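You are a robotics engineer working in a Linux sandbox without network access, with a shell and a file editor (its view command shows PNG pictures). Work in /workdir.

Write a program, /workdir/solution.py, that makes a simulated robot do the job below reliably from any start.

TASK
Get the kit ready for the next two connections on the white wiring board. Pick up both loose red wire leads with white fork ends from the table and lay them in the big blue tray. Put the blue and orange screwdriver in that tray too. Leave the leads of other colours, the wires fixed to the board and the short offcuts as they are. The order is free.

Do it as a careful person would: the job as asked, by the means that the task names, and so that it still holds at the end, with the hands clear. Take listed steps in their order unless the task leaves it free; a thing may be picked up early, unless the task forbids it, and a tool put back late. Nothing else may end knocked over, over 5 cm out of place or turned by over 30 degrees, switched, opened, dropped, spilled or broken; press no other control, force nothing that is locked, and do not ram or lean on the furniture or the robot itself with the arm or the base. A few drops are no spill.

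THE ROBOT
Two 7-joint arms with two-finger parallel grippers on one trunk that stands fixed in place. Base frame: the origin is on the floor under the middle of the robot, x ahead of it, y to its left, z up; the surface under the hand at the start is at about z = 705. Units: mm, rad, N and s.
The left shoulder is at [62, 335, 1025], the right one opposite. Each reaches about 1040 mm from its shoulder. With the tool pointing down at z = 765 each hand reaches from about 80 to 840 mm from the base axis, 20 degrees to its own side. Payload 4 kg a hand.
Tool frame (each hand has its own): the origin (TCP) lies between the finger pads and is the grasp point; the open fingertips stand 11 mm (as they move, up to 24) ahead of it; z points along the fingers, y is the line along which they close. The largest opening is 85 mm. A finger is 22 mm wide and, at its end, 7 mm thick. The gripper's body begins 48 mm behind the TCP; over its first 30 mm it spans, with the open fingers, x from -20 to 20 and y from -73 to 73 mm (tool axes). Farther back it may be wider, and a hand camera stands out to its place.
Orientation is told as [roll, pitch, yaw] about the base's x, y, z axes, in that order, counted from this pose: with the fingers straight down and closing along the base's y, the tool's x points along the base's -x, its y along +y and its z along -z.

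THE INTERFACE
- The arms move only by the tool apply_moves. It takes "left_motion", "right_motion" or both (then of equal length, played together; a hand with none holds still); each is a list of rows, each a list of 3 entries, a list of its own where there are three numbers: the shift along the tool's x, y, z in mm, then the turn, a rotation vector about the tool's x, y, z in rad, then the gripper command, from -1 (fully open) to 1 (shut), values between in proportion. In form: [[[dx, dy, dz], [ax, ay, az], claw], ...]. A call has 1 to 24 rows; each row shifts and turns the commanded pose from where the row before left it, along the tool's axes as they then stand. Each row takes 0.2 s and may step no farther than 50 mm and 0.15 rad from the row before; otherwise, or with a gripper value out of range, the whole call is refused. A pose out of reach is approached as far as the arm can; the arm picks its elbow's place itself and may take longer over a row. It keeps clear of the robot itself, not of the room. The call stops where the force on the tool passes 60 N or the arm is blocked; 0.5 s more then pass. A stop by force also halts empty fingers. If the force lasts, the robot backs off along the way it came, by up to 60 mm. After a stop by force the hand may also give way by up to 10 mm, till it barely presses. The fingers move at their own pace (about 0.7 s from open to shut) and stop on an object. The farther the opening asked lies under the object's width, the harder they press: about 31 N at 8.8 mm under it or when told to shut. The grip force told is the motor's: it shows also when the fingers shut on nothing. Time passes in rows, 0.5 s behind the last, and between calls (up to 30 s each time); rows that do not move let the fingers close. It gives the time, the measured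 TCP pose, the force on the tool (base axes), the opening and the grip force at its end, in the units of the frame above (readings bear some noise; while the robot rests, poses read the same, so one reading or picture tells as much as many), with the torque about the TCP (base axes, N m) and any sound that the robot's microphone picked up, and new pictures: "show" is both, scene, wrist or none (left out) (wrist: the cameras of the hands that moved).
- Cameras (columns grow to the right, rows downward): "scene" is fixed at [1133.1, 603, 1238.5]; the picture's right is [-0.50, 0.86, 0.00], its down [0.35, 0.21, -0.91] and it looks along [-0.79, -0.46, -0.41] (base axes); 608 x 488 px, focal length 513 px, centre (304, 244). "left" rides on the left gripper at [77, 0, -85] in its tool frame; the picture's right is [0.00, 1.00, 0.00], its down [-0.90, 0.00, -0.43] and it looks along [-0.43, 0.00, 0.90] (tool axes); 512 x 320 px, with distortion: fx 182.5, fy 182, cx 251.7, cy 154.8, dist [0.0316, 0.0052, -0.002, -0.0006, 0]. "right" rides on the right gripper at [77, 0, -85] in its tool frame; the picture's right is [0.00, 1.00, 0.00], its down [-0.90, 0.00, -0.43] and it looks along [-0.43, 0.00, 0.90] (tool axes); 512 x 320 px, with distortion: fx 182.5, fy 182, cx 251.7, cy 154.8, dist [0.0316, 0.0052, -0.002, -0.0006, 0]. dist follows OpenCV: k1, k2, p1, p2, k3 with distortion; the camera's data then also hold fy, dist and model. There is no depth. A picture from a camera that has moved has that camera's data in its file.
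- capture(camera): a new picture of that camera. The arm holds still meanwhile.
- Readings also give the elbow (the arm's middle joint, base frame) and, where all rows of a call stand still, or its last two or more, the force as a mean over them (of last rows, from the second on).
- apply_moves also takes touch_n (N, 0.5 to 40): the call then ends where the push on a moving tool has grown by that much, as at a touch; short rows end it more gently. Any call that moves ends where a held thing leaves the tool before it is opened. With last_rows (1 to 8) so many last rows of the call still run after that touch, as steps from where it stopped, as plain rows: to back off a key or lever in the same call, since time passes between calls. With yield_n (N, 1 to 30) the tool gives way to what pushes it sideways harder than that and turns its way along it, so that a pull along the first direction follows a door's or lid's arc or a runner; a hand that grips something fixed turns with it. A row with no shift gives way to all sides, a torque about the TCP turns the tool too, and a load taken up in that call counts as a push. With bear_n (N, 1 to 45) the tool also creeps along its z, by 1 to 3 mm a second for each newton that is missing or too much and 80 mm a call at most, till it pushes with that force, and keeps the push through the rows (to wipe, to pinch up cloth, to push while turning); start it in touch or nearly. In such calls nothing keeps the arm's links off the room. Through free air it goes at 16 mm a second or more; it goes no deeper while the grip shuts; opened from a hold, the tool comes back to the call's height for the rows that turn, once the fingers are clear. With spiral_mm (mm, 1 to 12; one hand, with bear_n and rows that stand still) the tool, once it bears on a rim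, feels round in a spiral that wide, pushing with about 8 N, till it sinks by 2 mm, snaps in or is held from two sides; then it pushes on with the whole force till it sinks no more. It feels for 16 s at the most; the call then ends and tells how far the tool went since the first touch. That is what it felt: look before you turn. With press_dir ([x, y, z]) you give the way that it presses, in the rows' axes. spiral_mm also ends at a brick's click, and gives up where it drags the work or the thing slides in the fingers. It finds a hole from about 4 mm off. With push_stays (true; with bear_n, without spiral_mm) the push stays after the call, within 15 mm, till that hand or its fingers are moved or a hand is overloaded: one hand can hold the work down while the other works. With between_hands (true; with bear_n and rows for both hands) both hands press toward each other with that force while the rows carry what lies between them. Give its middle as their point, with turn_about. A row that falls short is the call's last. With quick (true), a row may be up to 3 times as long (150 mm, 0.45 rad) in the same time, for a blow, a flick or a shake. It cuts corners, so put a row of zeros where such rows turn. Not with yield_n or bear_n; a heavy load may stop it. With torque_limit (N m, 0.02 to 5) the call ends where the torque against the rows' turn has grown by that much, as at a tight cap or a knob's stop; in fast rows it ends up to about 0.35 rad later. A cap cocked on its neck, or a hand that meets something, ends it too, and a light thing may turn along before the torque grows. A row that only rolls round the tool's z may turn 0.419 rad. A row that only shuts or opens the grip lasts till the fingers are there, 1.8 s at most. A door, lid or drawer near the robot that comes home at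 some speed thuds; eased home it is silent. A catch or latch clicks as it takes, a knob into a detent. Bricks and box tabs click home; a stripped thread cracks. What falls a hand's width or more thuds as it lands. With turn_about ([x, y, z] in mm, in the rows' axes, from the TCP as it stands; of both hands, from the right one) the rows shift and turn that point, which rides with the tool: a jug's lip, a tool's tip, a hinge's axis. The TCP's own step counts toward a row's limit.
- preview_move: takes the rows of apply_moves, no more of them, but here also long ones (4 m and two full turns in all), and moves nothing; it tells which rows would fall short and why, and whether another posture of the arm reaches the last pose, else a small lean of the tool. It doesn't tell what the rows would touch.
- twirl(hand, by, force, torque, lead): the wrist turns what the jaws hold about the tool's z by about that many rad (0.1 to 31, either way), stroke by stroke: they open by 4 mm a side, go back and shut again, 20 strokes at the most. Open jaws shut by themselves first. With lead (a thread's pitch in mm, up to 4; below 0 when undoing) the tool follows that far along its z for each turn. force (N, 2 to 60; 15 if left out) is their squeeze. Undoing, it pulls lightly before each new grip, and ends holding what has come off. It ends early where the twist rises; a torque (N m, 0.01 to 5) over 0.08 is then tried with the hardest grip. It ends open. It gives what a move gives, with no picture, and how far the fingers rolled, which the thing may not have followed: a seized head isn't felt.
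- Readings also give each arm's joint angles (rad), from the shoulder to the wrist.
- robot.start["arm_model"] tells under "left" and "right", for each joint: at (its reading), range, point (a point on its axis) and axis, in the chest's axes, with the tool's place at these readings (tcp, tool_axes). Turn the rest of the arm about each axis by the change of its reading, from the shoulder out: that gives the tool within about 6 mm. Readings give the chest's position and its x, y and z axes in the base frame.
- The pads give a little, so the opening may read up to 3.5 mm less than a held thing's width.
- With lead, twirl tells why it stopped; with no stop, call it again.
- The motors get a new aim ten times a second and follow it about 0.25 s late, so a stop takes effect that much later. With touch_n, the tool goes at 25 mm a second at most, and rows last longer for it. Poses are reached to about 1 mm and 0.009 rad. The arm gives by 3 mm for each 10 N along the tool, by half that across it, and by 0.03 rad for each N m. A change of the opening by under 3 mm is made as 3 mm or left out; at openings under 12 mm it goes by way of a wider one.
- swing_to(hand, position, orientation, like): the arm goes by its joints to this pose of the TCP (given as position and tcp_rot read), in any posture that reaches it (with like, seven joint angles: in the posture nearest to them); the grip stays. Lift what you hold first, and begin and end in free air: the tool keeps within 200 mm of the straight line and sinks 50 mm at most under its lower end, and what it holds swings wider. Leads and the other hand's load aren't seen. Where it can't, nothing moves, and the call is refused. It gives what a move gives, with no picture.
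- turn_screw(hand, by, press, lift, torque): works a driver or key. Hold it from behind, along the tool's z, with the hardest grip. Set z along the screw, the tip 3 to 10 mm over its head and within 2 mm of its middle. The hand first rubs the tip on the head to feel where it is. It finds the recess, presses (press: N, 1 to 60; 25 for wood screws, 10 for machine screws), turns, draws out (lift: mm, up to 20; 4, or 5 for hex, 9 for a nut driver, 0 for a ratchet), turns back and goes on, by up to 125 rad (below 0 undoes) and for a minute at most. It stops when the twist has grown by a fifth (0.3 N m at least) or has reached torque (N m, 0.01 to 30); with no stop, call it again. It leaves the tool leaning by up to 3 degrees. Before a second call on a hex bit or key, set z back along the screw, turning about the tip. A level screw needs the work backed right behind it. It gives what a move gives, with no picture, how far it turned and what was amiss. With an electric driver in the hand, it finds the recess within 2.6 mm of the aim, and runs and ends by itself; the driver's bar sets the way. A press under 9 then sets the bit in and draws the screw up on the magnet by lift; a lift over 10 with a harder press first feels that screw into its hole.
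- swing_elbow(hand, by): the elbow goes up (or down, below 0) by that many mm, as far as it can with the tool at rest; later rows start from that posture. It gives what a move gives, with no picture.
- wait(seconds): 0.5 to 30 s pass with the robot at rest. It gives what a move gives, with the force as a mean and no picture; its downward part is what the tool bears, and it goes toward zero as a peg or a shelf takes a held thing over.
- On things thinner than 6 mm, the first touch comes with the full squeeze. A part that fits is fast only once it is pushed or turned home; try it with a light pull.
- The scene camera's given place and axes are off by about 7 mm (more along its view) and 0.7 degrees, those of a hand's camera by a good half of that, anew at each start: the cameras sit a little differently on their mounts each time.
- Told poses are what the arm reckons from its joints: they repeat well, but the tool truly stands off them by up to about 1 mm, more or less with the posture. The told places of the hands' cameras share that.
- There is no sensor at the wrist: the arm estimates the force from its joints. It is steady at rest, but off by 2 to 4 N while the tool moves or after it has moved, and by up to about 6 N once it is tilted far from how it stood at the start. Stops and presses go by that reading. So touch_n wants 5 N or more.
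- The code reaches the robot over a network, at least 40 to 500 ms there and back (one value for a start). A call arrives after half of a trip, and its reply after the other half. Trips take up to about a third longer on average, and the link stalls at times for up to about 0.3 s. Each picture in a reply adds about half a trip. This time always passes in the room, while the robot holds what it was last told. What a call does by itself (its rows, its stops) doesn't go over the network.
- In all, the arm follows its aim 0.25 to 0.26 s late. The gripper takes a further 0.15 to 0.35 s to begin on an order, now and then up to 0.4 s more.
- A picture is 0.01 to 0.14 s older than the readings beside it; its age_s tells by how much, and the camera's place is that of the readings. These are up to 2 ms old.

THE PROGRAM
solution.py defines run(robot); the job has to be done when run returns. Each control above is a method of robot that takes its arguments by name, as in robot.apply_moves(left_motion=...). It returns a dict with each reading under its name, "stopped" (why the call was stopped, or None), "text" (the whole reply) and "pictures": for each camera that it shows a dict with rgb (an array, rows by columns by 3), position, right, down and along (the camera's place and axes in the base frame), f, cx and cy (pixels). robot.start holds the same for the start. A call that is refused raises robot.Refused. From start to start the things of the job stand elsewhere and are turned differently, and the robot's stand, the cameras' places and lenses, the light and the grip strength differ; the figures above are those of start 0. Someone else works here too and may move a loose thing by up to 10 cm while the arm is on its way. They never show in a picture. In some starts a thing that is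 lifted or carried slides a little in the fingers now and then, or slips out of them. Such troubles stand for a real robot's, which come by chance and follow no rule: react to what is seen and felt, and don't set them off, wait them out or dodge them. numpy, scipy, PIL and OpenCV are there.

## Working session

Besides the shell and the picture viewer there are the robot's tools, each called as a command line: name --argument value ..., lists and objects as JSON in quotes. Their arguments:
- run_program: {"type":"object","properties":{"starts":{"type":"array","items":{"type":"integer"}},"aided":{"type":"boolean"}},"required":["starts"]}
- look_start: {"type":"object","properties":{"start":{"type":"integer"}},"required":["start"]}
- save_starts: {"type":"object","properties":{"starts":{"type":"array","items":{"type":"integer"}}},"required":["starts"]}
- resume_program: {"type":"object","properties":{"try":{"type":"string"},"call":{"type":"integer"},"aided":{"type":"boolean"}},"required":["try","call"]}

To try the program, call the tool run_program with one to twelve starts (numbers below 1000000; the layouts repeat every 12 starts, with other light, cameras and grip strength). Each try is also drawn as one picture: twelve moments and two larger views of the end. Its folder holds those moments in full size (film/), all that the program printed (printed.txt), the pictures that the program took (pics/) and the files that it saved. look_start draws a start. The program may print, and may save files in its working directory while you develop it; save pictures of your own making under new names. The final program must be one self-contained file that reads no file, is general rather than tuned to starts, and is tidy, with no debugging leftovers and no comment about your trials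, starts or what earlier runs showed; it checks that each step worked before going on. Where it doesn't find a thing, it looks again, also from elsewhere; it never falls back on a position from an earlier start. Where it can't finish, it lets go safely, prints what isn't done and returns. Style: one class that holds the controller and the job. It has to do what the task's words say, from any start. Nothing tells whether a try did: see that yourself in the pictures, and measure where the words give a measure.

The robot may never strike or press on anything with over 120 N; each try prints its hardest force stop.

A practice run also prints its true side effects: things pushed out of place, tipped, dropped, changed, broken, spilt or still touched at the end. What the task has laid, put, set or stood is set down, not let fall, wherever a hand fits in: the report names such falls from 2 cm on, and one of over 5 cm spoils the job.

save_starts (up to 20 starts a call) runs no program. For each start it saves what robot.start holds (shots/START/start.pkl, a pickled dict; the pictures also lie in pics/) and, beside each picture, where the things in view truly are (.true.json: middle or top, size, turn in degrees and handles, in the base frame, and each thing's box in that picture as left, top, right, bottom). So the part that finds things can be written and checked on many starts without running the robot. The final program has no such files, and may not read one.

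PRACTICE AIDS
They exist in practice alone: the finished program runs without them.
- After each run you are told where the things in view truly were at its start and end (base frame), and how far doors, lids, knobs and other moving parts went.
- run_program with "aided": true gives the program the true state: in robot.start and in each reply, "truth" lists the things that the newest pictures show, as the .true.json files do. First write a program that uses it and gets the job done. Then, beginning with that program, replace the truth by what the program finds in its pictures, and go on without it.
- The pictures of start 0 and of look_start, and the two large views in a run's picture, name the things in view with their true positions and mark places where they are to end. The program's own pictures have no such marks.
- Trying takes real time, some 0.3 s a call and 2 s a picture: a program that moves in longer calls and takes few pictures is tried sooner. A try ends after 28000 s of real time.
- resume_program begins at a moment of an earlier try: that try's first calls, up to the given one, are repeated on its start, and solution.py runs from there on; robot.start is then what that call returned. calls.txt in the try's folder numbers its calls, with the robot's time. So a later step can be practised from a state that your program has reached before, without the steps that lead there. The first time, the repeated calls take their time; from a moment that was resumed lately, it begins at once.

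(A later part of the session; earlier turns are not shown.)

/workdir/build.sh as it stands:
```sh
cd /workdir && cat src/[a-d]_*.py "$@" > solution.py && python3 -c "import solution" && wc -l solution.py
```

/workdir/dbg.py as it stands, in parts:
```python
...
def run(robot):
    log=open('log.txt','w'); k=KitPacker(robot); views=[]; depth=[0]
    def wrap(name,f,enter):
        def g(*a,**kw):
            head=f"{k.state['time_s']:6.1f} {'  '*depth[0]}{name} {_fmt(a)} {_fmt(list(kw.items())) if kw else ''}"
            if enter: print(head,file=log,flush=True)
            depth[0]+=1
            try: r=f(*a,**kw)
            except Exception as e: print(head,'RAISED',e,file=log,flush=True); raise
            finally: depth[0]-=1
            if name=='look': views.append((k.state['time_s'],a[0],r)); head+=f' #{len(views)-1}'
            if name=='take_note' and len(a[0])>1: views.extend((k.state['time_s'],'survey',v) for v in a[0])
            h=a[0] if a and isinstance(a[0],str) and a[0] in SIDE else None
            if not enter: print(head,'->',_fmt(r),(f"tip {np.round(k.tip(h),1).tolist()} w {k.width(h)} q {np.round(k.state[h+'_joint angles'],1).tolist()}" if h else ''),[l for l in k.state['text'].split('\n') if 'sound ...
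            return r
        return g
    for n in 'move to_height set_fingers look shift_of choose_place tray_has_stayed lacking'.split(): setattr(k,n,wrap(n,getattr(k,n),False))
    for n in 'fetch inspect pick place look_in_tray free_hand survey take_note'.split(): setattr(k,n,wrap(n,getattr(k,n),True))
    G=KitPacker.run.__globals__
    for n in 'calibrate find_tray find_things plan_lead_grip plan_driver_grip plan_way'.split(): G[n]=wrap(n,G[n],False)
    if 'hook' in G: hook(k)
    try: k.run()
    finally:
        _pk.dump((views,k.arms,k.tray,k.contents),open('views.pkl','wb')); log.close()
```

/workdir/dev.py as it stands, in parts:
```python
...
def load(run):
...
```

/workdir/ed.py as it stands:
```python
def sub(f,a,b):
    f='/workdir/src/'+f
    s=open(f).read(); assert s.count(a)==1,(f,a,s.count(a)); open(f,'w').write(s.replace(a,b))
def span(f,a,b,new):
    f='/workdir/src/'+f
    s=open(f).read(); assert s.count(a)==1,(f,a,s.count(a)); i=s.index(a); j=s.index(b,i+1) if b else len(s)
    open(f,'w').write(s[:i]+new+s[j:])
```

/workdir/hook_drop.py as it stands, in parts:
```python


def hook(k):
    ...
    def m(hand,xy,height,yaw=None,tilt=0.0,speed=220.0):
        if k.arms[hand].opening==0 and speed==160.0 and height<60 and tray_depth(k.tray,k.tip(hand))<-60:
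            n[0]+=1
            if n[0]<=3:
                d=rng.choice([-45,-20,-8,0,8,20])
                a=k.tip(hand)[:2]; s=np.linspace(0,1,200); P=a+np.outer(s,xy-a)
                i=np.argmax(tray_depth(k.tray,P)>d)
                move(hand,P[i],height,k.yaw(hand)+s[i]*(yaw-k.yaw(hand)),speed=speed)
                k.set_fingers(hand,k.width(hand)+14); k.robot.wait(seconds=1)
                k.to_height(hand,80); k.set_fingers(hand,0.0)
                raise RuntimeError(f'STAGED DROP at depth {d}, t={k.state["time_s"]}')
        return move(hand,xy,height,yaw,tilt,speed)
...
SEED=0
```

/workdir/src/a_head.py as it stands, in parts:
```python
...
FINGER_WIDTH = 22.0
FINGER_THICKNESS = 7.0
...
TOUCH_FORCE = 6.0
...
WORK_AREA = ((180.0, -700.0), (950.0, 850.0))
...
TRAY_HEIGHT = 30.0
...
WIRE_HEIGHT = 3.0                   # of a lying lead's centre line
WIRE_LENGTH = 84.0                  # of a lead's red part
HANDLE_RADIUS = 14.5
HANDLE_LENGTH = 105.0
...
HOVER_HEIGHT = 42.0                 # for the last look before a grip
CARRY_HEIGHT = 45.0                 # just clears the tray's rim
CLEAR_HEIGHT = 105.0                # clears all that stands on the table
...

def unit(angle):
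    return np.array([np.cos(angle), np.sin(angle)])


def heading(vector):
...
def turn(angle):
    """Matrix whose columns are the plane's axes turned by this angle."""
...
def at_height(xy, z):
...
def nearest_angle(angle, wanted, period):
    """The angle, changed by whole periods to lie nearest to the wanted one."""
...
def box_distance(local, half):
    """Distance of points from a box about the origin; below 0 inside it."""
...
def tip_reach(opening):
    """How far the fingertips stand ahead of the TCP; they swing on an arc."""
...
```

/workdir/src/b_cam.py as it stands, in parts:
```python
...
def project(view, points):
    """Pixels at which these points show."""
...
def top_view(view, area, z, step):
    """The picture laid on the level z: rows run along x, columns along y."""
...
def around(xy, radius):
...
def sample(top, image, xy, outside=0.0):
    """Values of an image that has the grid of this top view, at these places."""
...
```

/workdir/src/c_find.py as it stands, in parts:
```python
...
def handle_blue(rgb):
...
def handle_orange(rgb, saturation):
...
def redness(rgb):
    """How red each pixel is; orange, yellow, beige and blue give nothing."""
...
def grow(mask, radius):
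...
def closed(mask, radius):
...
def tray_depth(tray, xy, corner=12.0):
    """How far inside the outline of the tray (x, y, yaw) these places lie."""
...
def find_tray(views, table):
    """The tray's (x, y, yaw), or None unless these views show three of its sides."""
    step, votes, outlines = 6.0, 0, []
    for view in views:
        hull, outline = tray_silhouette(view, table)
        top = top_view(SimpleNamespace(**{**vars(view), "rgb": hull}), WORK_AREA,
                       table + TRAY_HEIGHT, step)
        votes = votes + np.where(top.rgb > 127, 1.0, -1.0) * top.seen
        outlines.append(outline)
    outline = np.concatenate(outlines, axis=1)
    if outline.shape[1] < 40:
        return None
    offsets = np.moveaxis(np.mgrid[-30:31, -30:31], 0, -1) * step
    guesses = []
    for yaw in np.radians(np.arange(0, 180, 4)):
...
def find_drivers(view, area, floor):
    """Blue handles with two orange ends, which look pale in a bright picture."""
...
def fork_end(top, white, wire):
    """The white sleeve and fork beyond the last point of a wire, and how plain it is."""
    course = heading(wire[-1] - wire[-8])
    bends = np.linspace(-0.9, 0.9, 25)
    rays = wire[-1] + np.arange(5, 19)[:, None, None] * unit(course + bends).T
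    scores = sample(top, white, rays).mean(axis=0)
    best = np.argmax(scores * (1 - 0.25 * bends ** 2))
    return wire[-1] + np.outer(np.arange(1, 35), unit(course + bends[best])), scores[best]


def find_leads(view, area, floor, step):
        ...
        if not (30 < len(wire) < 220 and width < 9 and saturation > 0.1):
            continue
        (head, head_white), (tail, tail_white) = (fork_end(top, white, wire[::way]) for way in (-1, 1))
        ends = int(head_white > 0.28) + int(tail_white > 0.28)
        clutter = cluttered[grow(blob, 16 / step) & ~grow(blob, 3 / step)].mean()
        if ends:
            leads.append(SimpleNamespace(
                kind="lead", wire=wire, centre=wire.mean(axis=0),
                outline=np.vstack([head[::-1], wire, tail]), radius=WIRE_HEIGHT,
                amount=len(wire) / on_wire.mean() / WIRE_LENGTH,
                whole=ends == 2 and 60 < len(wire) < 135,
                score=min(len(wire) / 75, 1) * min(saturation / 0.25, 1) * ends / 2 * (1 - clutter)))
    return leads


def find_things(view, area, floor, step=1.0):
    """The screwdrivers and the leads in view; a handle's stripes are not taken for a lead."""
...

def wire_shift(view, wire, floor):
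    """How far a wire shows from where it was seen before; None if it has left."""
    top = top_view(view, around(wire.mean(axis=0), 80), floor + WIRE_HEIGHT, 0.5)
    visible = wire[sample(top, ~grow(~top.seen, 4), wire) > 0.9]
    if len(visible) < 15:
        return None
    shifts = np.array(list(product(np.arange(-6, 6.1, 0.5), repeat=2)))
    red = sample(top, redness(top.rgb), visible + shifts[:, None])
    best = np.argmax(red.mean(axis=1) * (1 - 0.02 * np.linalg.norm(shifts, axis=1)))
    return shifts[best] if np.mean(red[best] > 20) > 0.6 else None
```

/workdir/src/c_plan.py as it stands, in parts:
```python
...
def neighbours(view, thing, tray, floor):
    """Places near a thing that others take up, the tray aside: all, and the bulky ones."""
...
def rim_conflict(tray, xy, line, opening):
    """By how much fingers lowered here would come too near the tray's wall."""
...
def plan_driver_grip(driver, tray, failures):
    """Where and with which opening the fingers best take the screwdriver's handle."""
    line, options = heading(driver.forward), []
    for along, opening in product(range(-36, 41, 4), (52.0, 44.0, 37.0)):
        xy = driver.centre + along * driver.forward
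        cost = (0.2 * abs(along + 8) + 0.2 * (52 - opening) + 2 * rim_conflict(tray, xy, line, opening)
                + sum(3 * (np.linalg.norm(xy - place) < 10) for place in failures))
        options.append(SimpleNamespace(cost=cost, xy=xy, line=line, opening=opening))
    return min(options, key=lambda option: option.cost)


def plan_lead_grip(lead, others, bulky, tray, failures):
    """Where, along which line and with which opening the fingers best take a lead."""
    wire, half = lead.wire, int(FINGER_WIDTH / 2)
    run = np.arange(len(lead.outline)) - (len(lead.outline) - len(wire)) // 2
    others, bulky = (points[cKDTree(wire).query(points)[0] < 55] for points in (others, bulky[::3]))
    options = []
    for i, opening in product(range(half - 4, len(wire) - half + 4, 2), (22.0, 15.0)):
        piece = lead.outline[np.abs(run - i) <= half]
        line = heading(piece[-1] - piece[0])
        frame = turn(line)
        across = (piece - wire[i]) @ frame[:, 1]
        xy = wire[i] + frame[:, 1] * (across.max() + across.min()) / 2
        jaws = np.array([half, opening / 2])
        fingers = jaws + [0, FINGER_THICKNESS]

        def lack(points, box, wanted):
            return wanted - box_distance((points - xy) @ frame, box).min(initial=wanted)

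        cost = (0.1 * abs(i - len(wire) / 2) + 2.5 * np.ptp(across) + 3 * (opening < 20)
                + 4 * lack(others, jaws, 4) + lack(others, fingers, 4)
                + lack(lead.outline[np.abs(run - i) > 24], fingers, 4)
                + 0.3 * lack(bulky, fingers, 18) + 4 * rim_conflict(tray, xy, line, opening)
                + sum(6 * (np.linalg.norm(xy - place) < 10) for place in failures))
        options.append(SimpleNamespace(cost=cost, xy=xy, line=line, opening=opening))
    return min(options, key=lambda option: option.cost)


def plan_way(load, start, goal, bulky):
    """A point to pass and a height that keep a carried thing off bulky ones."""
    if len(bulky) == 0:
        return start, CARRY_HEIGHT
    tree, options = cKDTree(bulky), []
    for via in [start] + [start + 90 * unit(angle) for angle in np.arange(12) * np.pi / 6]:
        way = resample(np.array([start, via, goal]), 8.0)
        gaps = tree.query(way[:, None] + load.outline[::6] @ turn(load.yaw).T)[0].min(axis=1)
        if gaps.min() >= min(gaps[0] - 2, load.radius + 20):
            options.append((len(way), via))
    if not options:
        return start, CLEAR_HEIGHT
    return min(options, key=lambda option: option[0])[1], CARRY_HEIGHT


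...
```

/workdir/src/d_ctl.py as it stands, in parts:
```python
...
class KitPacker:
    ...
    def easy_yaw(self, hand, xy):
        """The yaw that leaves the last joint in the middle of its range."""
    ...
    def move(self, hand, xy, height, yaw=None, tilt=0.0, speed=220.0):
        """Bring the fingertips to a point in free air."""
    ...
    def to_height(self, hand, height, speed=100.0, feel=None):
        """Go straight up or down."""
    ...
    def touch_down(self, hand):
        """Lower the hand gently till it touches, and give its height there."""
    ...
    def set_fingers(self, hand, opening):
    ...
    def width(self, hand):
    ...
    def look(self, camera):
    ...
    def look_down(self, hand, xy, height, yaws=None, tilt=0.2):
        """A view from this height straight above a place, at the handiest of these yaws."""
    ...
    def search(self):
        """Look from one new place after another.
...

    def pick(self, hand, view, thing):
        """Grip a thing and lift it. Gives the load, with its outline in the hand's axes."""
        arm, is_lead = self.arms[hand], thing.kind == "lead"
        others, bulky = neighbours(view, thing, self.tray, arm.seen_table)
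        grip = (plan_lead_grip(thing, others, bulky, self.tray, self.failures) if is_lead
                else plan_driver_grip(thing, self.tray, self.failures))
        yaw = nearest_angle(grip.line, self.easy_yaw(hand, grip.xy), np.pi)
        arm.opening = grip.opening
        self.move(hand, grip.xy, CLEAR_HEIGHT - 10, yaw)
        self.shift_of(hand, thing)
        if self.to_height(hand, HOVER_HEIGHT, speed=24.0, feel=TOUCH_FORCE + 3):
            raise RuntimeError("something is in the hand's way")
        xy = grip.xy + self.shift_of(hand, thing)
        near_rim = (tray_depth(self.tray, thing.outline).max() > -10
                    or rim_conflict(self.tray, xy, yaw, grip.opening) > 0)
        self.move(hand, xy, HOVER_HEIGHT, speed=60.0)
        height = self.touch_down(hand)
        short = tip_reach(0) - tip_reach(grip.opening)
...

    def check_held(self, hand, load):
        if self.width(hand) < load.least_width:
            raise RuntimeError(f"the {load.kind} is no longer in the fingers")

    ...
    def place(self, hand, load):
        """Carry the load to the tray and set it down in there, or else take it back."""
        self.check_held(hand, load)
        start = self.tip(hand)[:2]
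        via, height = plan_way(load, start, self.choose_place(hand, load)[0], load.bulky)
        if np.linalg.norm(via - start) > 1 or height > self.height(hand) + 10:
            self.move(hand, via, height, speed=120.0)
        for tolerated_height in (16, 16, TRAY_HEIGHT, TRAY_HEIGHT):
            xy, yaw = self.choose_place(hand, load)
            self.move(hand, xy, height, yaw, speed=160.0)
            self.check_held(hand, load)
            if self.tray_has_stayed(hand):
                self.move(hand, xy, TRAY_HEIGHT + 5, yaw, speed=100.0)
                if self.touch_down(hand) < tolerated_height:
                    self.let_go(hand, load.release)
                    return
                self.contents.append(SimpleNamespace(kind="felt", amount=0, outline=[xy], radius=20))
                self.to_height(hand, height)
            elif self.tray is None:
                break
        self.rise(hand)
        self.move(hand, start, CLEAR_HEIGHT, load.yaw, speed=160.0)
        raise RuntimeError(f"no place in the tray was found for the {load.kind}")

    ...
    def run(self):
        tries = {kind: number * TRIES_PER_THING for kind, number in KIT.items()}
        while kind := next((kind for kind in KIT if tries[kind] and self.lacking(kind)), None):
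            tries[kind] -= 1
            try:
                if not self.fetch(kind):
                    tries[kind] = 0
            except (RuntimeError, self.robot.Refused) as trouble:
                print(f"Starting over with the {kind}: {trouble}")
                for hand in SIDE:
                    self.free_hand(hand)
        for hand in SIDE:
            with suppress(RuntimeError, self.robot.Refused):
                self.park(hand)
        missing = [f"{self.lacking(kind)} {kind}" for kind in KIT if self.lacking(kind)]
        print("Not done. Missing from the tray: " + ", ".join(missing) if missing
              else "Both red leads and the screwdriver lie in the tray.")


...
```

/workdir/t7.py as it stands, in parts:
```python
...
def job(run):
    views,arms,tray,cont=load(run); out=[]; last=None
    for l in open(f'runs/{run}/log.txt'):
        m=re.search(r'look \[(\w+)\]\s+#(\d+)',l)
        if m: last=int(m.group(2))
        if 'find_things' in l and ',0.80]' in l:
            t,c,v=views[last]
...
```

View /workdir/v/m.png

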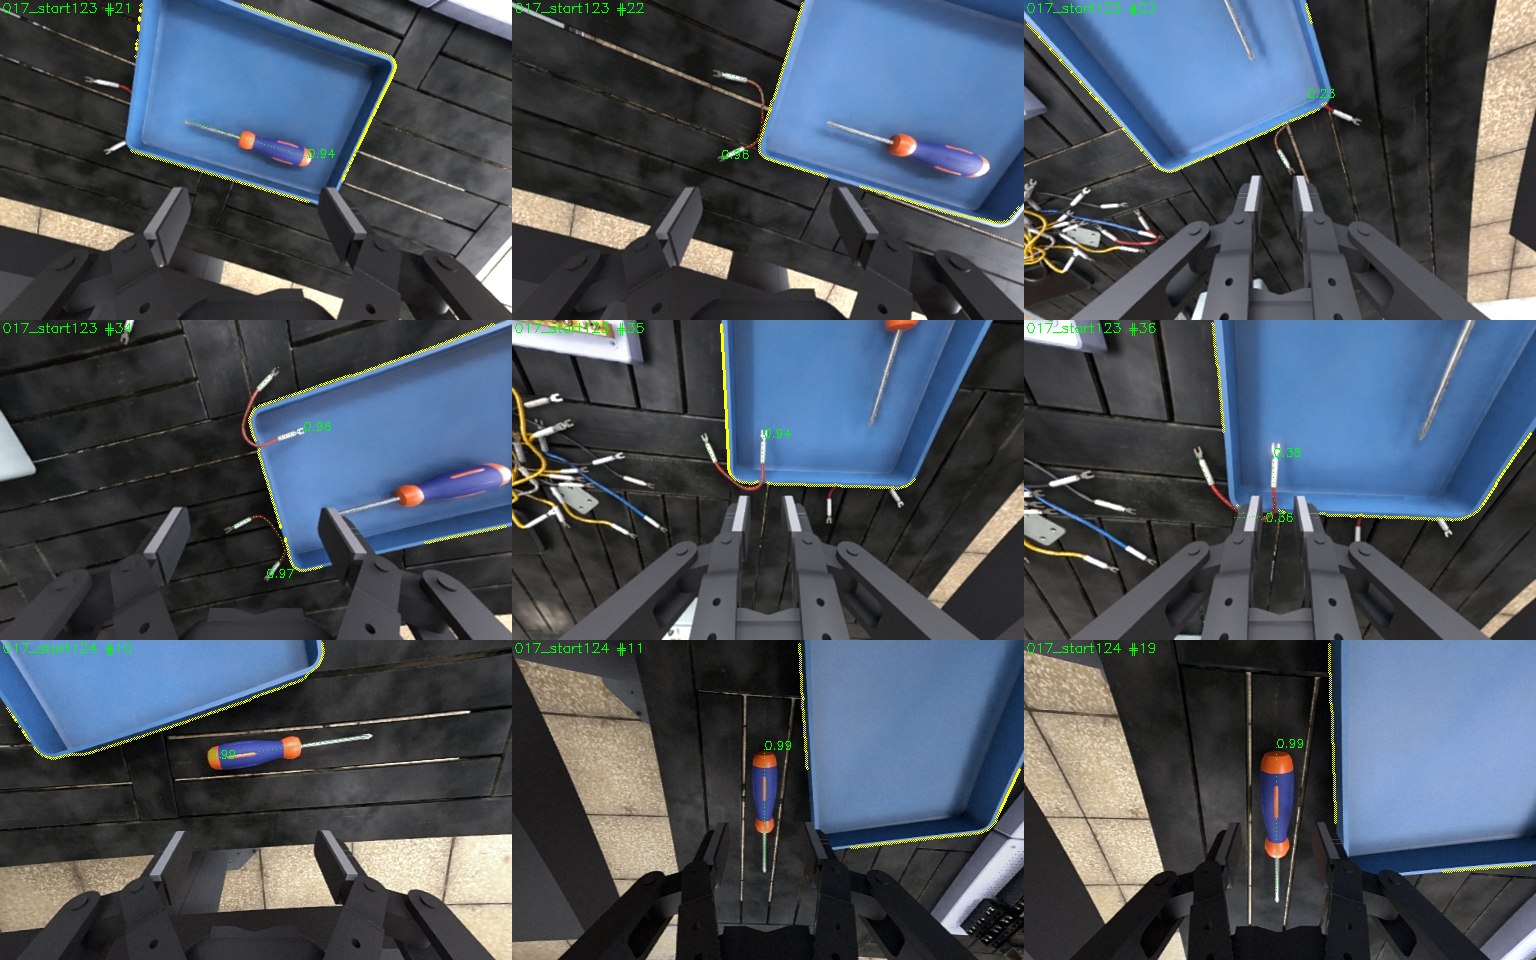

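```bash
cd /workdir && cat > e1.py <<'E'
from ed import *
span('c_find.py','def wire_shift(',None,'''def lead_shift(view, lead, tray, floor):
    """How far a lead shows from where it was seen before; None if it has left."""
    top = top_view(view, around(lead.centre, 80), floor + WIRE_HEIGHT, 0.5)
    at_rim = lead.wire + (view.origin[:2] - lead.wire) * TRAY_HEIGHT / (view.origin[2] - floor)
    in_sight = (sample(top, ~grow(~top.seen, 4), lead.wire) > 0.9) & (tray_depth(tray, at_rim) < -6)
    if in_sight.sum() < 15:
        return np.zeros(2)
    shifts = np.array(list(product(np.arange(-6, 6.1, 0.5), repeat=2)))
    red = sample(top, redness(top.rgb), lead.wire[in_sight] + shifts[:, None])
    best = np.argmax(red.mean(axis=1) * (1 - 0.02 * np.linalg.norm(shifts, axis=1)))
    return shifts[best] if np.mean(red[best] > 20) > 0.6 else None


def shows_driver(view, driver, floor):
    """Whether the screwdriver's handle shows where it was seen before."""
    top = top_view(view, around(driver.centre, 70), floor + HANDLE_RADIUS, 1.0)
    handle = closed(handle_blue(top.rgb) | handle_orange(top.rgb, 0.25), 5)
    aside = 5 * unit(heading(driver.forward) + np.pi / 2)
    return all(sample(top, handle, driver.outline[10:95] + side * aside).mean() > 0.6
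               for side in (1, -1))


def on_rim(thing, tray):
    depth = tray_depth(tray, thing.outline)
    return depth.min() < 0 and depth.max() > 4


def raised_lead(lead, views, floor):
    """A lead that lies off the floor in the first view, at the heights that the others show."""
    eye, level = views[0].origin, floor + WIRE_HEIGHT
    slopes = np.linspace(-0.9, 0.9, 25)
    planes = np.array(list(product(slopes, slopes, range(0, 42, 2))))
    heights = planes @ at_height(lead.outline - lead.centre, 1).T
    heights = heights[(heights.min(axis=1) > -5) & (heights.max(axis=1) < 75)]
    flat = at_height(lead.outline, level)
    points = flat + (eye - flat) * (heights / (eye[2] - level))[..., None]
    score = -0.05 * np.ptp(heights, axis=1)
    for view in views[1:]:
        pixels = project(view, points[:, END_LENGTH:-END_LENGTH:2])
        score += ndimage.map_coordinates(redness(view.rgb), pixels.T[::-1], order=1).mean(axis=0)
    outline = points[score.argmax(), :, :2]
    return changed(lead, outline=outline, wire=outline[END_LENGTH:-END_LENGTH],
                   heights=heights[score.argmax()])


''')
sub('c_find.py','np.outer(np.arange(1, 35), unit(course + bends[best])), scores[best]','np.outer(np.arange(END_LENGTH) + 1, unit(course + bends[best])), scores[best]')
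sub('c_find.py','''radius=WIRE_HEIGHT,
                amount''','''radius=WIRE_HEIGHT,
                heights=np.zeros(len(wire) + 2 * END_LENGTH),
                amount''')
sub('c_find.py','''top_view(SimpleNamespace(**{**vars(view), "rgb": hull}), WORK_AREA,
                       table + TRAY_HEIGHT, step)''','''top_view(changed(view, rgb=hull), WORK_AREA, table + TRAY_HEIGHT, step)''')
sub('a_head.py','''HANDLE_RADIUS = 14.5''','''END_LENGTH = 34                     # of a white sleeve with its fork
HANDLE_RADIUS = 14.5''')
sub('a_head.py','''def unit(angle):''','''def changed(record, **fields):
    return SimpleNamespace(**{**vars(record), **fields})


def unit(angle):''')
span('c_plan.py','def plan_lead_grip(','def plan_way(','''def plan_lead_grip(lead, others, bulky, tray, failures):
    """Where, along which line and with which opening the fingers best take a lead."""
    outline, half = lead.outline, int(FINGER_WIDTH / 2)
    run = np.arange(len(outline))
    others, bulky = (xy[cKDTree(outline).query(xy)[0] < 55] for xy in (others, bulky[::3]))
    options = []
    for i, opening in product(run[2 * half - 1:-2 * half:2], (22.0, 15.0)):
        piece = outline[np.abs(run - i) <= half]
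        line = heading(piece[-1] - piece[0])
        frame = turn(line)
        across = (piece - outline[i]) @ frame[:, 1]
        xy = outline[i] + frame[:, 1] * (across.max() + across.min()) / 2
        jaws = np.array([half, opening / 2])
        fingers = jaws + [0, FINGER_THICKNESS]
        off_middle = abs(i - len(outline) / 2)
        on_sleeve = off_middle > len(lead.wire) / 2 - 7

        def lack(points, box, wanted):
            return wanted - box_distance((points - xy) @ frame, box).min(initial=wanted)

        cost = (0.1 * off_middle + 15 * on_sleeve + 2.5 * np.ptp(across) + 3 * (opening < 20)
                + 4 * lack(others, jaws, 4) + lack(others, fingers, 4)
                + lack(outline[np.abs(run - i) > 24], fingers, 4)
                + 0.3 * lack(bulky, fingers, 18) + 6 * rim_conflict(tray, xy, line, opening)
                + sum(6 * (np.linalg.norm(xy - place) < 10) for place in failures))
        options.append(SimpleNamespace(cost=cost, xy=xy, line=line, opening=opening,
                                       height=lead.heights[i] - 8))
    return min(options, key=lambda option: option.cost)


''')
sub('c_plan.py','''xy=xy, line=line, opening=opening))
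    return min(options, key=lambda option: option.cost)


def plan_lead''','''xy=xy, line=line, opening=opening, height=0.0))
    return min(options, key=lambda option: option.cost)


def plan_lead''')
span('d_ctl.py','    def pick(','    def check_held(','''    def plan_grip(self, hand, view, thing):
        """The best grip on a thing, with its outline about it and the bulky things near it."""
        table = self.arms[hand].seen_table
        others, bulky = neighbours(view, thing, self.tray, table)
        if thing.kind == "screwdriver":
            grip = plan_driver_grip(thing, self.tray, self.failures)
        else:
            if on_rim(thing, self.tray):
                inward = heading(self.tray[:2] - thing.centre)
                views = [self.look_down(hand, thing.centre + 70 * unit(inward + angle), 215)
                         for angle in (0.0, 2.1, -2.1)]
                thing = raised_lead(thing, [view] + views, table)
            grip = plan_lead_grip(thing, others, bulky, self.tray, self.failures)
        return changed(grip, outline=thing.outline - grip.xy, bulky=bulky)

    def pick(self, hand, view, thing):
        """Grip a thing and lift it. Gives the load, with its outline in the hand's axes."""
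        arm, is_lead = self.arms[hand], thing.kind == "lead"
        grip = self.plan_grip(hand, view, thing)
        yaw = nearest_angle(grip.line, self.easy_yaw(hand, grip.xy), np.pi)
        arm.opening = grip.opening
        self.move(hand, grip.xy, CLEAR_HEIGHT - 10, yaw)
        self.shift_of(hand, thing)
        if self.to_height(hand, HOVER_HEIGHT, speed=24.0, feel=TOUCH_FORCE + 3):
            raise RuntimeError("something is in the hand's way")
        xy = grip.xy + self.shift_of(hand, thing)
        self.move(hand, xy, HOVER_HEIGHT, speed=60.0)
        short = tip_reach(0) - tip_reach(grip.opening)
        if grip.height > 4:
            self.to_height(hand, grip.height, speed=12.0, feel=TOUCH_FORCE)
        else:
            self.touch_down(hand)
        if not on_rim(thing, self.tray) and rim_conflict(self.tray, xy, yaw, grip.opening) == 0:
            if self.height(hand) + short > 12:
                raise RuntimeError("the fingers did not get down to the table")
            arm.felt_table += self.height(hand) + short
        if not is_lead:
            self.to_height(hand, self.height(hand) + short + 2.5, speed=30.0)
        self.set_fingers(hand, 0.0)
        low, high = (0.5, 6.5) if is_lead else (13, 34)
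        if not low < self.width(hand) < high:
            self.set_fingers(hand, grip.opening)
            raise RuntimeError(f"the fingers did not shut on the {thing.kind}")
        hang = max(0.0, self.height(hand) - 4)
        self.to_height(hand, CARRY_HEIGHT + hang, speed=50.0)
        return SimpleNamespace(kind=thing.kind, outline=grip.outline @ turn(yaw), yaw=yaw,
                               radius=thing.radius, hang=hang, bulky=grip.bulky,
                               least_width=low, release=18.0 if is_lead else 42.0)

    def shift_of(self, hand, thing):
        """Check from above that a thing lies where it was seen, and give the small correction."""
        table, shift = self.arms[hand].seen_table, np.zeros(2)
        if on_rim(thing, self.tray):
            return shift
        if thing.kind == "lead":
            shift = lead_shift(self.look(hand), thing, self.tray, table)
        elif not shows_driver(self.look(hand), thing, table):
            shift = None
        if shift is None:
            raise RuntimeError(f"the {thing.kind} is no longer where it was")
        return shift

''')
sub('d_ctl.py','''load.bulky)
        if np''','''load.bulky)
        height += load.hang
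        if np''')
sub('d_ctl.py','''self.move(hand, xy, TRAY_HEIGHT + 5, yaw, speed=100.0)
                if self.touch_down(hand) < tolerated_height:''','''self.move(hand, xy, TRAY_HEIGHT + 5 + load.hang, yaw, speed=100.0)
                if self.touch_down(hand) < tolerated_height + load.hang:''')
E
python3 e1.py && sed -i 's/find_things plan_lead_grip/find_things raised_lead plan_lead_grip/; s/'"'"'line'"'"','"'"'opening'"'"'/'"'"'line'"'"','"'"'opening'"'"','"'"'height'"'"'/' dbg.py && bash build.sh dbg.py hook_drop.py && cat > t12.py <<'E'
from dev import *
import re,os
views,arms,tray,cont=load('017_start123'); V=[v[2] for v in views]
tray=np.array([494.6,0.2,1.63])
L=[t for t in find_things(V[34],around([567,145],230),704.4,0.7) if t.kind=='lead']
for l in L:
    t=time.time(); r=raised_lead(l,[V[34],V[32],V[35]],704.4); print(l.centre,on_rim(l,tray),np.round(r.heights[::20]),time.time()-t,r.outline.mean(0))
    o,b=neighbours(V[34],l,tray,704.4); print(plan_lead_grip(r,o,b,tray,[]))
l=[t for t in find_things(V[22],around([427,145],230),704.4,0.7) if t.kind=='lead'][0]; print(lead_shift(V[23],l,tray,704.4))
# driver check over all runs
R=[]
for run in sorted(os.listdir('runs')):
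    if run<'013' or not os.path.exists(f'runs/{run}/log.txt'): continue
    log=open(f'runs/{run}/log.txt').read().split('\n'); views,arms,tray,cont=load(run); last=None
    for l in log:
        m=re.search(r' look \[(\w+)\].*#(\d+)',l)
        if m: last=views[int(m[2])][2]; hand=m[1]
        if ' pick [' in l and 'screwdriver' in l and 'RAISED' not in l: d=find_drivers(last,around(last.origin,230),arms[hand].seen_table)[0]
        if 'shift_of' in l and 'screwdriver' in l:
            n=unit(heading(d.forward)+np.pi/2)
            R.append([shows_driver(last,changed(d,outline=d.outline+s*n,centre=d.centre+s*n),arms[hand].seen_table) for s in (-14,-10,-6,-3,0,3,6,10,14)])
print(len(R),np.sum(R,axis=0))
E
python3 t12.py
```

```text
1231 solution.py
[427.89594024 148.88005811] False [72. 66. 59. 46. 30. 14.  2. -0.] 0.08253335952758789 [448.33026181 159.0275778 ]
namespace(cost=np.float64(9.587564574886347), xy=array([459.85033092, 162.94919921]), line=1.5355644287260333, opening=22.0, height=np.float64(-3.417040120703657))
[567.72313339 145.17838967] True [22. 24. 26. 27. 25. 22. 18. 16.] 0.08430123329162598 [572.67764896 132.41359246]
namespace(cost=np.float64(20.55102930316522), xy=array([550.68739563, 116.73503754]), line=1.6349348769814764, opening=22.0, height=np.float64(16.42515765482941))
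[0. 0.]
60 [ 0  1 54 60 60 60 53  1  0]
```

```bash
cd /workdir && sed -i 's/rng.choice(\[-45,-20,-8,0,8,20\])/rng.choice([4,-14,-8,0,-3,12])/' hook_drop.py && bash build.sh dbg.py hook_drop.py
```

```text
1231 solution.py
```

run_program --starts '[123,121,122,127,131]' --aided true

```text
start 123: the program ran to its end; ended at 243 s after 129 calls; force stops 0; side effects: fork lead was let fall 2 cm into its place; picture: runs/018_start123/film.png
truly, at the start (base frame, mm): fork lead middle [689.0, 243.0, 709.0], turned 93.0 degrees; lead tray middle [495.0, 0.0, 720.0], turned -86.0 degrees; cross-head screwdriver middle [490.0, -312.0, 719.0], turned -50.0 degrees; plug-in relay middle [735.0, -271.0, 767.0], turned 90.0 degrees; long clear terminal cover middle [717.0, -206.0, 750.0], turned 90.0 degrees; right brass pad middle [601.0, 416.0, 749.0], slid to 0.0 (shut 0.0, open 0.0); plug-in relay middle [735.0, -318.0, 767.0], turned 90.0 degrees; third rear relay base middle [735.0, -271.0, 739.0], slid to -0.0 (shut 0.0, open 0.0); board wire middle [759.0, -215.0, 757.0], turned 90.0 degrees; board wire middle [756.0, -160.0, 766.0], turned 90.0 degrees; second rear relay base middle [735.0, -295.0, 739.0], slid to -0.0 (shut 0.0, open 0.0); left brass pad middle [601.0, 460.0, 749.0], slid to 0.0 (shut 0.0, open 0.0); board wire middle [767.0, -208.0, 760.0], turned 90.0 degrees; first rear relay base middle [735.0, -318.0, 739.0], slid to -0.0 (shut 0.0, open 0.0); test button middle [641.0, 457.0, 752.0], slid to -0.0 (shut 0.0, open 3.0); blue wire length middle [752.0, -121.0, 767.0], turned to -0.0 degrees (shut 0.0, open 110.0)
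truly, at the end (base frame, mm): fork lead middle [509.0, -71.0, 710.0], turned 95.0 degrees; lead tray middle [499.0, -4.0, 720.0], turned -86.0 degrees; fork lead middle [462.0, 62.0, 710.0], turned -74.0 degrees; cross-head screwdriver middle [478.0, -50.0, 722.0], turned 48.0 degrees; tester dial middle [601.0, 554.0, 757.0], turned to 0.0 degrees (shut 0.0, open 80.0); left brass pad middle [601.0, 460.0, 749.0], slid to 0.0 (shut 0.0, open 0.0); tester relay base middle [635.0, 502.0, 760.0], slid to 0.0 (shut 0.0, open 0.0); nine volt battery middle [671.0, 552.0, 773.0], turned 90.0 degrees; right brass pad middle [601.0, 416.0, 749.0], slid to 0.0 (shut 0.0, open 0.0); test button middle [641.0, 457.0, 752.0], slid to -0.0 (shut 0.0, open 3.0); relay tester middle [635.0, 490.0, 726.0], turned 90.0 degrees; spares tray middle [635.0, 700.0, 717.0], turned 90.0 degrees; scrap tray middle [625.0, 845.0, 719.0], turned 90.0 degrees
truly, parts that move: right brass pad slides from 0 (shut) to 0 (open) mm: 0 at the start, 0 to 0 on the way, 0 at the end; third rear relay base slides from 0 (shut) to 0 (open) mm: -0 at the start, -0 to -0 on the way, -0 at the end; second rear relay base slides from 0 (shut) to 0 (open) mm: -0 at the start, -0 to -0 on the way, -0 at the end; left brass pad slides from 0 (shut) to 0 (open) mm: 0 at the start, 0 to 0 on the way, 0 at the end; first rear relay base slides from 0 (shut) to 0 (open) mm: -0 at the start, -0 to -0 on the way, -0 at the end; test button slides from 0 (shut) to 3 (open) mm: -0 at the start, -0 to -0 on the way, -0 at the end; blue wire length turns from 0 (shut) to 110 (open) degrees: -0 at the start, -0 to 0.2 on the way, 0.2 at the end; tester dial turns from 0 (shut) to 80 (open) degrees: 0 at the start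, 0 to 0 on the way, 0 at the end
Looking for the screwdriver again: STAGED DROP at depth 4, t=61.7
Looking for the lead again: STAGED DROP at depth -8, t=118.7
Looking for the lead again: STAGED DROP at depth -8, t=193.4
Both red leads and the screwdriver lie in the tray.

start 121: the program ran to its end; ended at 284 s after 153 calls; force stops 0; side effects: none; picture: runs/018_start121/film.png
truly, at the start (base frame, mm): fork lead middle [665.0, 106.0, 709.0], turned 38.0 degrees; lead tray middle [328.0, -34.0, 720.0], turned 80.0 degrees; fork lead middle [355.0, 213.0, 708.0], turned -24.0 degrees; cross-head screwdriver middle [402.0, -323.0, 719.0], turned -57.0 degrees; right brass pad middle [601.0, 366.0, 749.0], slid to 0.0 (shut 0.0, open 0.0); left brass pad middle [601.0, 410.0, 749.0], slid to 0.0 (shut 0.0, open 0.0); test button middle [641.0, 407.0, 752.0], slid to -0.0 (shut 0.0, open 3.0); red wire length middle [379.0, 241.0, 708.0], turned to -0.0 degrees (shut 0.0, open 110.0); red wire length middle [367.0, 271.0, 710.0], turned to 0.0 degrees (shut 0.0, open 110.0); tester relay base middle [635.0, 452.0, 760.0], slid to 0.0 (shut 0.0, open 0.0); blue wire length middle [693.0, 185.0, 707.0], turned to 0.0 degrees (shut 0.0, open 110.0); red wire length middle [637.0, 98.0, 709.0], turned to 0.1 degrees (shut 0.0, open 110.0); long clear terminal cover middle [717.0, -255.0, 750.0], turned 90.0 degrees; relay tester middle [635.0, 440.0, 726.0], turned 90.0 degrees; plug-in relay middle [735.0, -133.0, 767.0], turned 90.0 degrees; red wire length middle [323.0, 207.0, 707.0], turned to 0.0 degrees (shut 0.0, open 110.0)
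truly, at the end (base frame, mm): fork lead middle [272.0, -87.0, 710.0], turned 87.0 degrees; lead tray middle [329.0, -33.0, 720.0], turned 80.0 degrees; fork lead middle [300.0, 64.0, 710.0], turned -155.0 degrees; cross-head screwdriver middle [372.0, -47.0, 722.0], turned 80.0 degrees; tester relay base middle [635.0, 452.0, 760.0], slid to 0.0 (shut 0.0, open 0.0); nine volt battery middle [671.0, 502.0, 773.0], turned 90.0 degrees; left brass pad middle [601.0, 410.0, 749.0], slid to 0.0 (shut 0.0, open 0.0); nine volt battery middle [606.0, 707.0, 715.0], turned 94.0 degrees; spares tray middle [635.0, 650.0, 717.0], turned 90.0 degrees; relay tester middle [635.0, 440.0, 726.0], turned 90.0 degrees; test button middle [641.0, 407.0, 752.0], slid to -0.0 (shut 0.0, open 3.0); right brass pad middle [601.0, 366.0, 749.0], slid to 0.0 (shut 0.0, open 0.0); scrap tray middle [625.0, 795.0, 719.0], turned 90.0 degrees
truly, parts that move: right brass pad slides from 0 (shut) to 0 (open) mm: 0 at the start, 0 to 0 on the way, 0 at the end; left brass pad slides from 0 (shut) to 0 (open) mm: 0 at the start, 0 to 0 on the way, 0 at the end; test button slides from 0 (shut) to 3 (open) mm: -0 at the start, -0 to -0 on the way, -0 at the end; red wire length turns from 0 (shut) to 110 (open) degrees: -0 at the start, -0 to -0 on the way, -0 at the end; red wire length turns from 0 (shut) to 110 (open) degrees: 0 at the start, 0 to 0 on the way, 0 at the end; tester relay base slides from 0 (shut) to 0 (open) mm: 0 at the start, 0 to 0 on the way, 0 at the end; blue wire length turns from 0 (shut) to 110 (open) degrees: 0 at the start, 0 to 0 on the way, 0 at the end; red wire length turns from 0 (shut) to 110 (open) degrees: 0.1 at the start, 0.1 to 0.3 on the way, 0.3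 at the end
Looking for the screwdriver again: STAGED DROP at depth -8, t=57.1
Looking for the lead again: STAGED DROP at depth -3, t=155.5
Looking for the lead again: STAGED DROP at depth 4, t=231.1
Both red leads and the screwdriver lie in the tray.

start 122: the program ran to its end; ended at 347 s after 175 calls; force stops 0; side effects: screwdriver on the floor; picture: runs/018_start122/film.png
truly, at the start (base frame, mm): fork lead middle [568.0, 54.0, 709.0], turned 70.0 degrees; lead tray middle [413.0, -258.0, 720.0], turned 176.0 degrees; fork lead middle [477.0, 400.0, 708.0], turned 143.0 degrees; cross-head screwdriver middle [437.0, -422.0, 719.0], turned -180.0 degrees; plug-in relay middle [735.0, -271.0, 767.0], turned 90.0 degrees; plug-in relay middle [735.0, -318.0, 767.0], turned 90.0 degrees; long clear terminal cover middle [717.0, -206.0, 750.0], turned 90.0 degrees; third rear relay base middle [735.0, -271.0, 739.0], slid to -0.0 (shut 0.0, open 0.0); second rear relay base middle [735.0, -295.0, 739.0], slid to -0.0 (shut 0.0, open 0.0); first rear relay base middle [735.0, -318.0, 739.0], slid to -0.0 (shut 0.0, open 0.0); board wire middle [759.0, -215.0, 757.0], turned 90.0 degrees; board wire middle [767.0, -208.0, 760.0], turned 90.0 degrees; board wire middle [756.0, -160.0, 766.0], turned 90.0 degrees; blue wire length middle [764.0, -181.0, 751.0], turned to 0.0 degrees (shut 0.0, open 110.0); blue wire length middle [774.0, -193.0, 753.0], turned to 0.0 degrees (shut 0.0, open 110.0); red wire length middle [548.0, 32.0, 709.0], turned to 0.1 degrees (shut 0.0, open 110.0)
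truly, at the end (base frame, mm): fork lead middle [522.0, -225.0, 713.0], turned 26.0 degrees; lead tray middle [422.0, -251.0, 720.0], turned 177.0 degrees; fork lead middle [347.0, -243.0, 708.0], turned 34.0 degrees; tester dial middle [601.0, 554.0, 757.0], turned to 0.0 degrees (shut 0.0, open 80.0); left brass pad middle [601.0, 460.0, 749.0], slid to 0.0 (shut 0.0, open 0.0); tester relay base middle [635.0, 502.0, 760.0], slid to 0.0 (shut 0.0, open 0.0); plug-in relay middle [596.0, 650.0, 718.0], turned 98.0 degrees; nine volt battery middle [671.0, 552.0, 773.0], turned 90.0 degrees; right brass pad middle [601.0, 416.0, 749.0], slid to 0.0 (shut 0.0, open 0.0); test button middle [641.0, 457.0, 752.0], slid to -0.0 (shut 0.0, open 3.0); relay tester middle [635.0, 490.0, 726.0], turned 90.0 degrees; spares tray middle [635.0, 700.0, 717.0], turned 90.0 degrees; nine volt battery middle [606.0, 757.0, 715.0], turned 94.0 degrees; scorched relay middle [677.0, 727.0, 718.0], turned 98.0 degrees; red wire length middle [323.0, -266.0, 712.0], turned to 46.6 degrees (shut 0.0, open 110.0); scrap tray middle [625.0, 845.0, 719.0], turned 90.0 degrees
truly, parts that move: third rear relay base slides from 0 (shut) to 0 (open) mm: -0 at the start, -0 to -0 on the way, -0 at the end; second rear relay base slides from 0 (shut) to 0 (open) mm: -0 at the start, -0 to -0 on the way, -0 at the end; first rear relay base slides from 0 (shut) to 0 (open) mm: -0 at the start, -0 to -0 on the way, -0 at the end; blue wire length turns from 0 (shut) to 110 (open) degrees: 0 at the start, 0 to 0 on the way, 0 at the end; blue wire length turns from 0 (shut) to 110 (open) degrees: 0 at the start, 0 to 0 on the way, 0 at the end; red wire length turns from 0 (shut) to 110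 (open) degrees: 0.1 at the start, -16.3 to 46.6 on the way, 46.6 at the end; red wire length turns from 0 (shut) to 110 (open) degrees: -0 at the start, -0 to -0 on the way, -0 at the end; right brass pad slides from 0 (shut) to 0 (open) mm: 0 at the start, 0 to 0 on the way, 0 at the end
Looking for the screwdriver again: STAGED DROP at depth 0, t=75.3
Looking for the lead again: STAGED DROP at depth -8, t=181.5
Looking for the lead again: STAGED DROP at depth 4, t=283.2
Not done. Missing from the tray: 1 screwdriver

start 127: the program ran to its end; ended at 303 s after 156 calls; force stops 0; side effects: none; picture: runs/018_start127/film.png
truly, at the start (base frame, mm): fork lead middle [604.0, 50.0, 709.0], turned 15.0 degrees; lead tray middle [418.0, -15.0, 720.0], turned 73.0 degrees; cross-head screwdriver middle [609.0, -362.0, 719.0], turned -31.0 degrees; red wire length middle [588.0, -2.0, 711.0], turned to 0.0 degrees (shut 0.0, open 110.0); red wire length middle [610.0, 25.0, 710.0], turned to 0.0 degrees (shut 0.0, open 110.0); right brass pad middle [651.0, 366.0, 749.0], slid to 0.0 (shut 0.0, open 0.0); red wire length middle [575.0, 54.0, 709.0], turned to 0.1 degrees (shut 0.0, open 110.0); board wire middle [783.0, -81.0, 770.0], turned 90.0 degrees; left brass pad middle [651.0, 410.0, 749.0], slid to 0.0 (shut 0.0, open 0.0); plug-in relay middle [785.0, -133.0, 767.0], turned 90.0 degrees; yellow wire length middle [801.0, -113.0, 771.0], turned to -0.0 degrees (shut 0.0, open 110.0); yellow wire length middle [795.0, -54.0, 767.0], turned to 0.0 degrees (shut 0.0, open 110.0); test button middle [691.0, 407.0, 752.0], slid to -0.0 (shut 0.0, open 3.0); black wire length middle [803.0, -96.0, 762.0], turned to -0.0 degrees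 (shut 0.0, open 110.0); seventh rear relay base middle [785.0, -107.0, 738.0], slid to -0.0 (shut 0.0, open 0.0); sixth rear relay base middle [785.0, -133.0, 739.0], slid to 0.0 (shut 0.0, open 0.0)
truly, at the end (base frame, mm): fork lead middle [430.0, 89.0, 711.0], turned -15.0 degrees; lead tray middle [417.0, -15.0, 720.0], turned 73.0 degrees; fork lead middle [374.0, -85.0, 710.0], turned 6.0 degrees; cross-head screwdriver middle [450.0, -35.0, 722.0], turned 73.0 degrees; tester dial middle [651.0, 504.0, 757.0], turned to 0.0 degrees (shut 0.0, open 80.0); tester relay base middle [685.0, 452.0, 760.0], slid to 0.0 (shut 0.0, open 0.0); left brass pad middle [651.0, 410.0, 749.0], slid to 0.0 (shut 0.0, open 0.0); nine volt battery middle [656.0, 707.0, 715.0], turned 94.0 degrees; nine volt battery middle [721.0, 502.0, 773.0], turned 90.0 degrees; spares tray middle [685.0, 650.0, 717.0], turned 90.0 degrees; battery holder middle [721.0, 502.0, 753.0], slid to 0.0 (shut 0.0, open 0.0); right brass pad middle [651.0, 366.0, 749.0], slid to 0.0 (shut 0.0, open 0.0); relay tester middle [685.0, 440.0, 726.0], turned 90.0 degrees; test button middle [691.0, 407.0, 752.0], slid to -0.0 (shut 0.0, open 3.0); scrap tray middle [675.0, 795.0, 719.0], turned 90.0 degrees
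truly, parts that move: red wire length turns from 0 (shut) to 110 (open) degrees: 0 at the start, 0 to 0 on the way, 0 at the end; red wire length turns from 0 (shut) to 110 (open) degrees: 0 at the start, 0 to 0 on the way, 0 at the end; right brass pad slides from 0 (shut) to 0 (open) mm: 0 at the start, 0 to 0 on the way, 0 at the end; red wire length turns from 0 (shut) to 110 (open) degrees: 0.1 at the start, 0.1 to 0.1 on the way, 0.1 at the end; left brass pad slides from 0 (shut) to 0 (open) mm: 0 at the start, 0 to 0 on the way, 0 at the end; yellow wire length turns from 0 (shut) to 110 (open) degrees: -0 at the start, -0 to -0 on the way, -0 at the end; yellow wire length turns from 0 (shut) to 110 (open) degrees: 0 at the start, 0 to 0 on the way, 0 at the end; test button slides from 0 (shut) to 3 (open) mm: -0 at the start, -0 to -0 on the way, -0 at the end
Looking for the screwdriver again: STAGED DROP at depth -8, t=59.7
Looking for the screwdriver again: STAGED DROP at depth -14, t=94.8
Looking for the screwdriver again: STAGED DROP at depth -8, t=135.0
Both red leads and the screwdriver lie in the tray.

start 131: the program ran to its end; ended at 314 s after 140 calls; force stops 0; side effects: none; picture: runs/018_start131/film.png
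truly, at the start (base frame, mm): fork lead middle [750.0, 94.0, 709.0], turned -123.0 degrees; lead tray middle [529.0, -77.0, 720.0], turned 155.0 degrees; fork lead middle [318.0, 214.0, 710.0], turned -49.0 degrees; cross-head screwdriver middle [375.0, -382.0, 719.0], turned 105.0 degrees; right brass pad middle [651.0, 316.0, 749.0], slid to 0.0 (shut 0.0, open 0.0); red wire length middle [727.0, 143.0, 711.0], turned to -0.0 degrees (shut 0.0, open 110.0); red wire length middle [729.0, 108.0, 710.0], turned to 0.0 degrees (shut 0.0, open 110.0); red wire length middle [352.0, 229.0, 709.0], turned to -0.0 degrees (shut 0.0, open 110.0); left brass pad middle [651.0, 360.0, 749.0], slid to 0.0 (shut 0.0, open 0.0); blue wire length middle [743.0, 135.0, 707.0], turned to 0.3 degrees (shut 0.0, open 110.0); red wire length middle [354.0, 261.0, 708.0], turned to 0.0 degrees (shut 0.0, open 110.0); black wire length middle [754.0, 72.0, 707.0], turned to 0.0 degrees (shut 0.0, open 110.0); test button middle [691.0, 357.0, 752.0], slid to -0.0 (shut 0.0, open 3.0); blue wire length middle [768.0, 110.0, 707.0], turned to 0.3 degrees (shut 0.0, open 110.0); red wire length middle [774.0, 110.0, 709.0], turned to 0.0 degrees (shut 0.0, open 110.0); yellow wire length middle [787.0, 151.0, 707.0], turned to 0.0 degrees (shut 0.0, open 110.0)
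truly, at the end (base frame, mm): fork lead middle [624.0, -114.0, 710.0], turned -132.0 degrees; lead tray middle [518.0, -88.0, 720.0], turned 154.0 degrees; fork lead middle [405.0, -89.0, 712.0], turned -126.0 degrees; cross-head screwdriver middle [517.0, -90.0, 722.0], turned 141.0 degrees; nine volt battery middle [656.0, 657.0, 715.0], turned 94.0 degrees; spares tray middle [685.0, 600.0, 717.0], turned 90.0 degrees; nine volt battery middle [721.0, 452.0, 773.0], turned 90.0 degrees; tester relay base middle [685.0, 402.0, 760.0], slid to 0.0 (shut 0.0, open 0.0); scrap tray middle [675.0, 745.0, 719.0], turned 90.0 degrees; relay tester middle [685.0, 390.0, 726.0], turned 90.0 degrees; right brass pad middle [651.0, 316.0, 749.0], slid to 0.0 (shut 0.0, open 0.0)
truly, parts that move: right brass pad slides from 0 (shut) to 0 (open) mm: 0 at the start, 0 to 0 on the way, 0 at the end; red wire length turns from 0 (shut) to 110 (open) degrees: -0 at the start, -0 to -0 on the way, -0 at the end; red wire length turns from 0 (shut) to 110 (open) degrees: 0 at the start, 0 to 0 on the way, 0 at the end; red wire length turns from 0 (shut) to 110 (open) degrees: -0 at the start, -0 to -0 on the way, -0 at the end; left brass pad slides from 0 (shut) to 0 (open) mm: 0 at the start, 0 to 0 on the way, 0 at the end; blue wire length turns from 0 (shut) to 110 (open) degrees: 0.3 at the start, 0.3 to 0.5 on the way, 0.5 at the end; red wire length turns from 0 (shut) to 110 (open) degrees: 0 at the start, 0 to 0 on the way, 0 at the end; black wire length turns from 0 (shut) to 110 (open) degrees: 0 at the start, 0 to 0 on the way, 0 at the end
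Looking for the screwdriver again: STAGED DROP at depth 4, t=69.3
Looking for the lead again: STAGED DROP at depth 12, t=138.4
Looking for the lead again: STAGED DROP at depth -3, t=241.9
Both red leads and the screwdriver lie in the tray.
```

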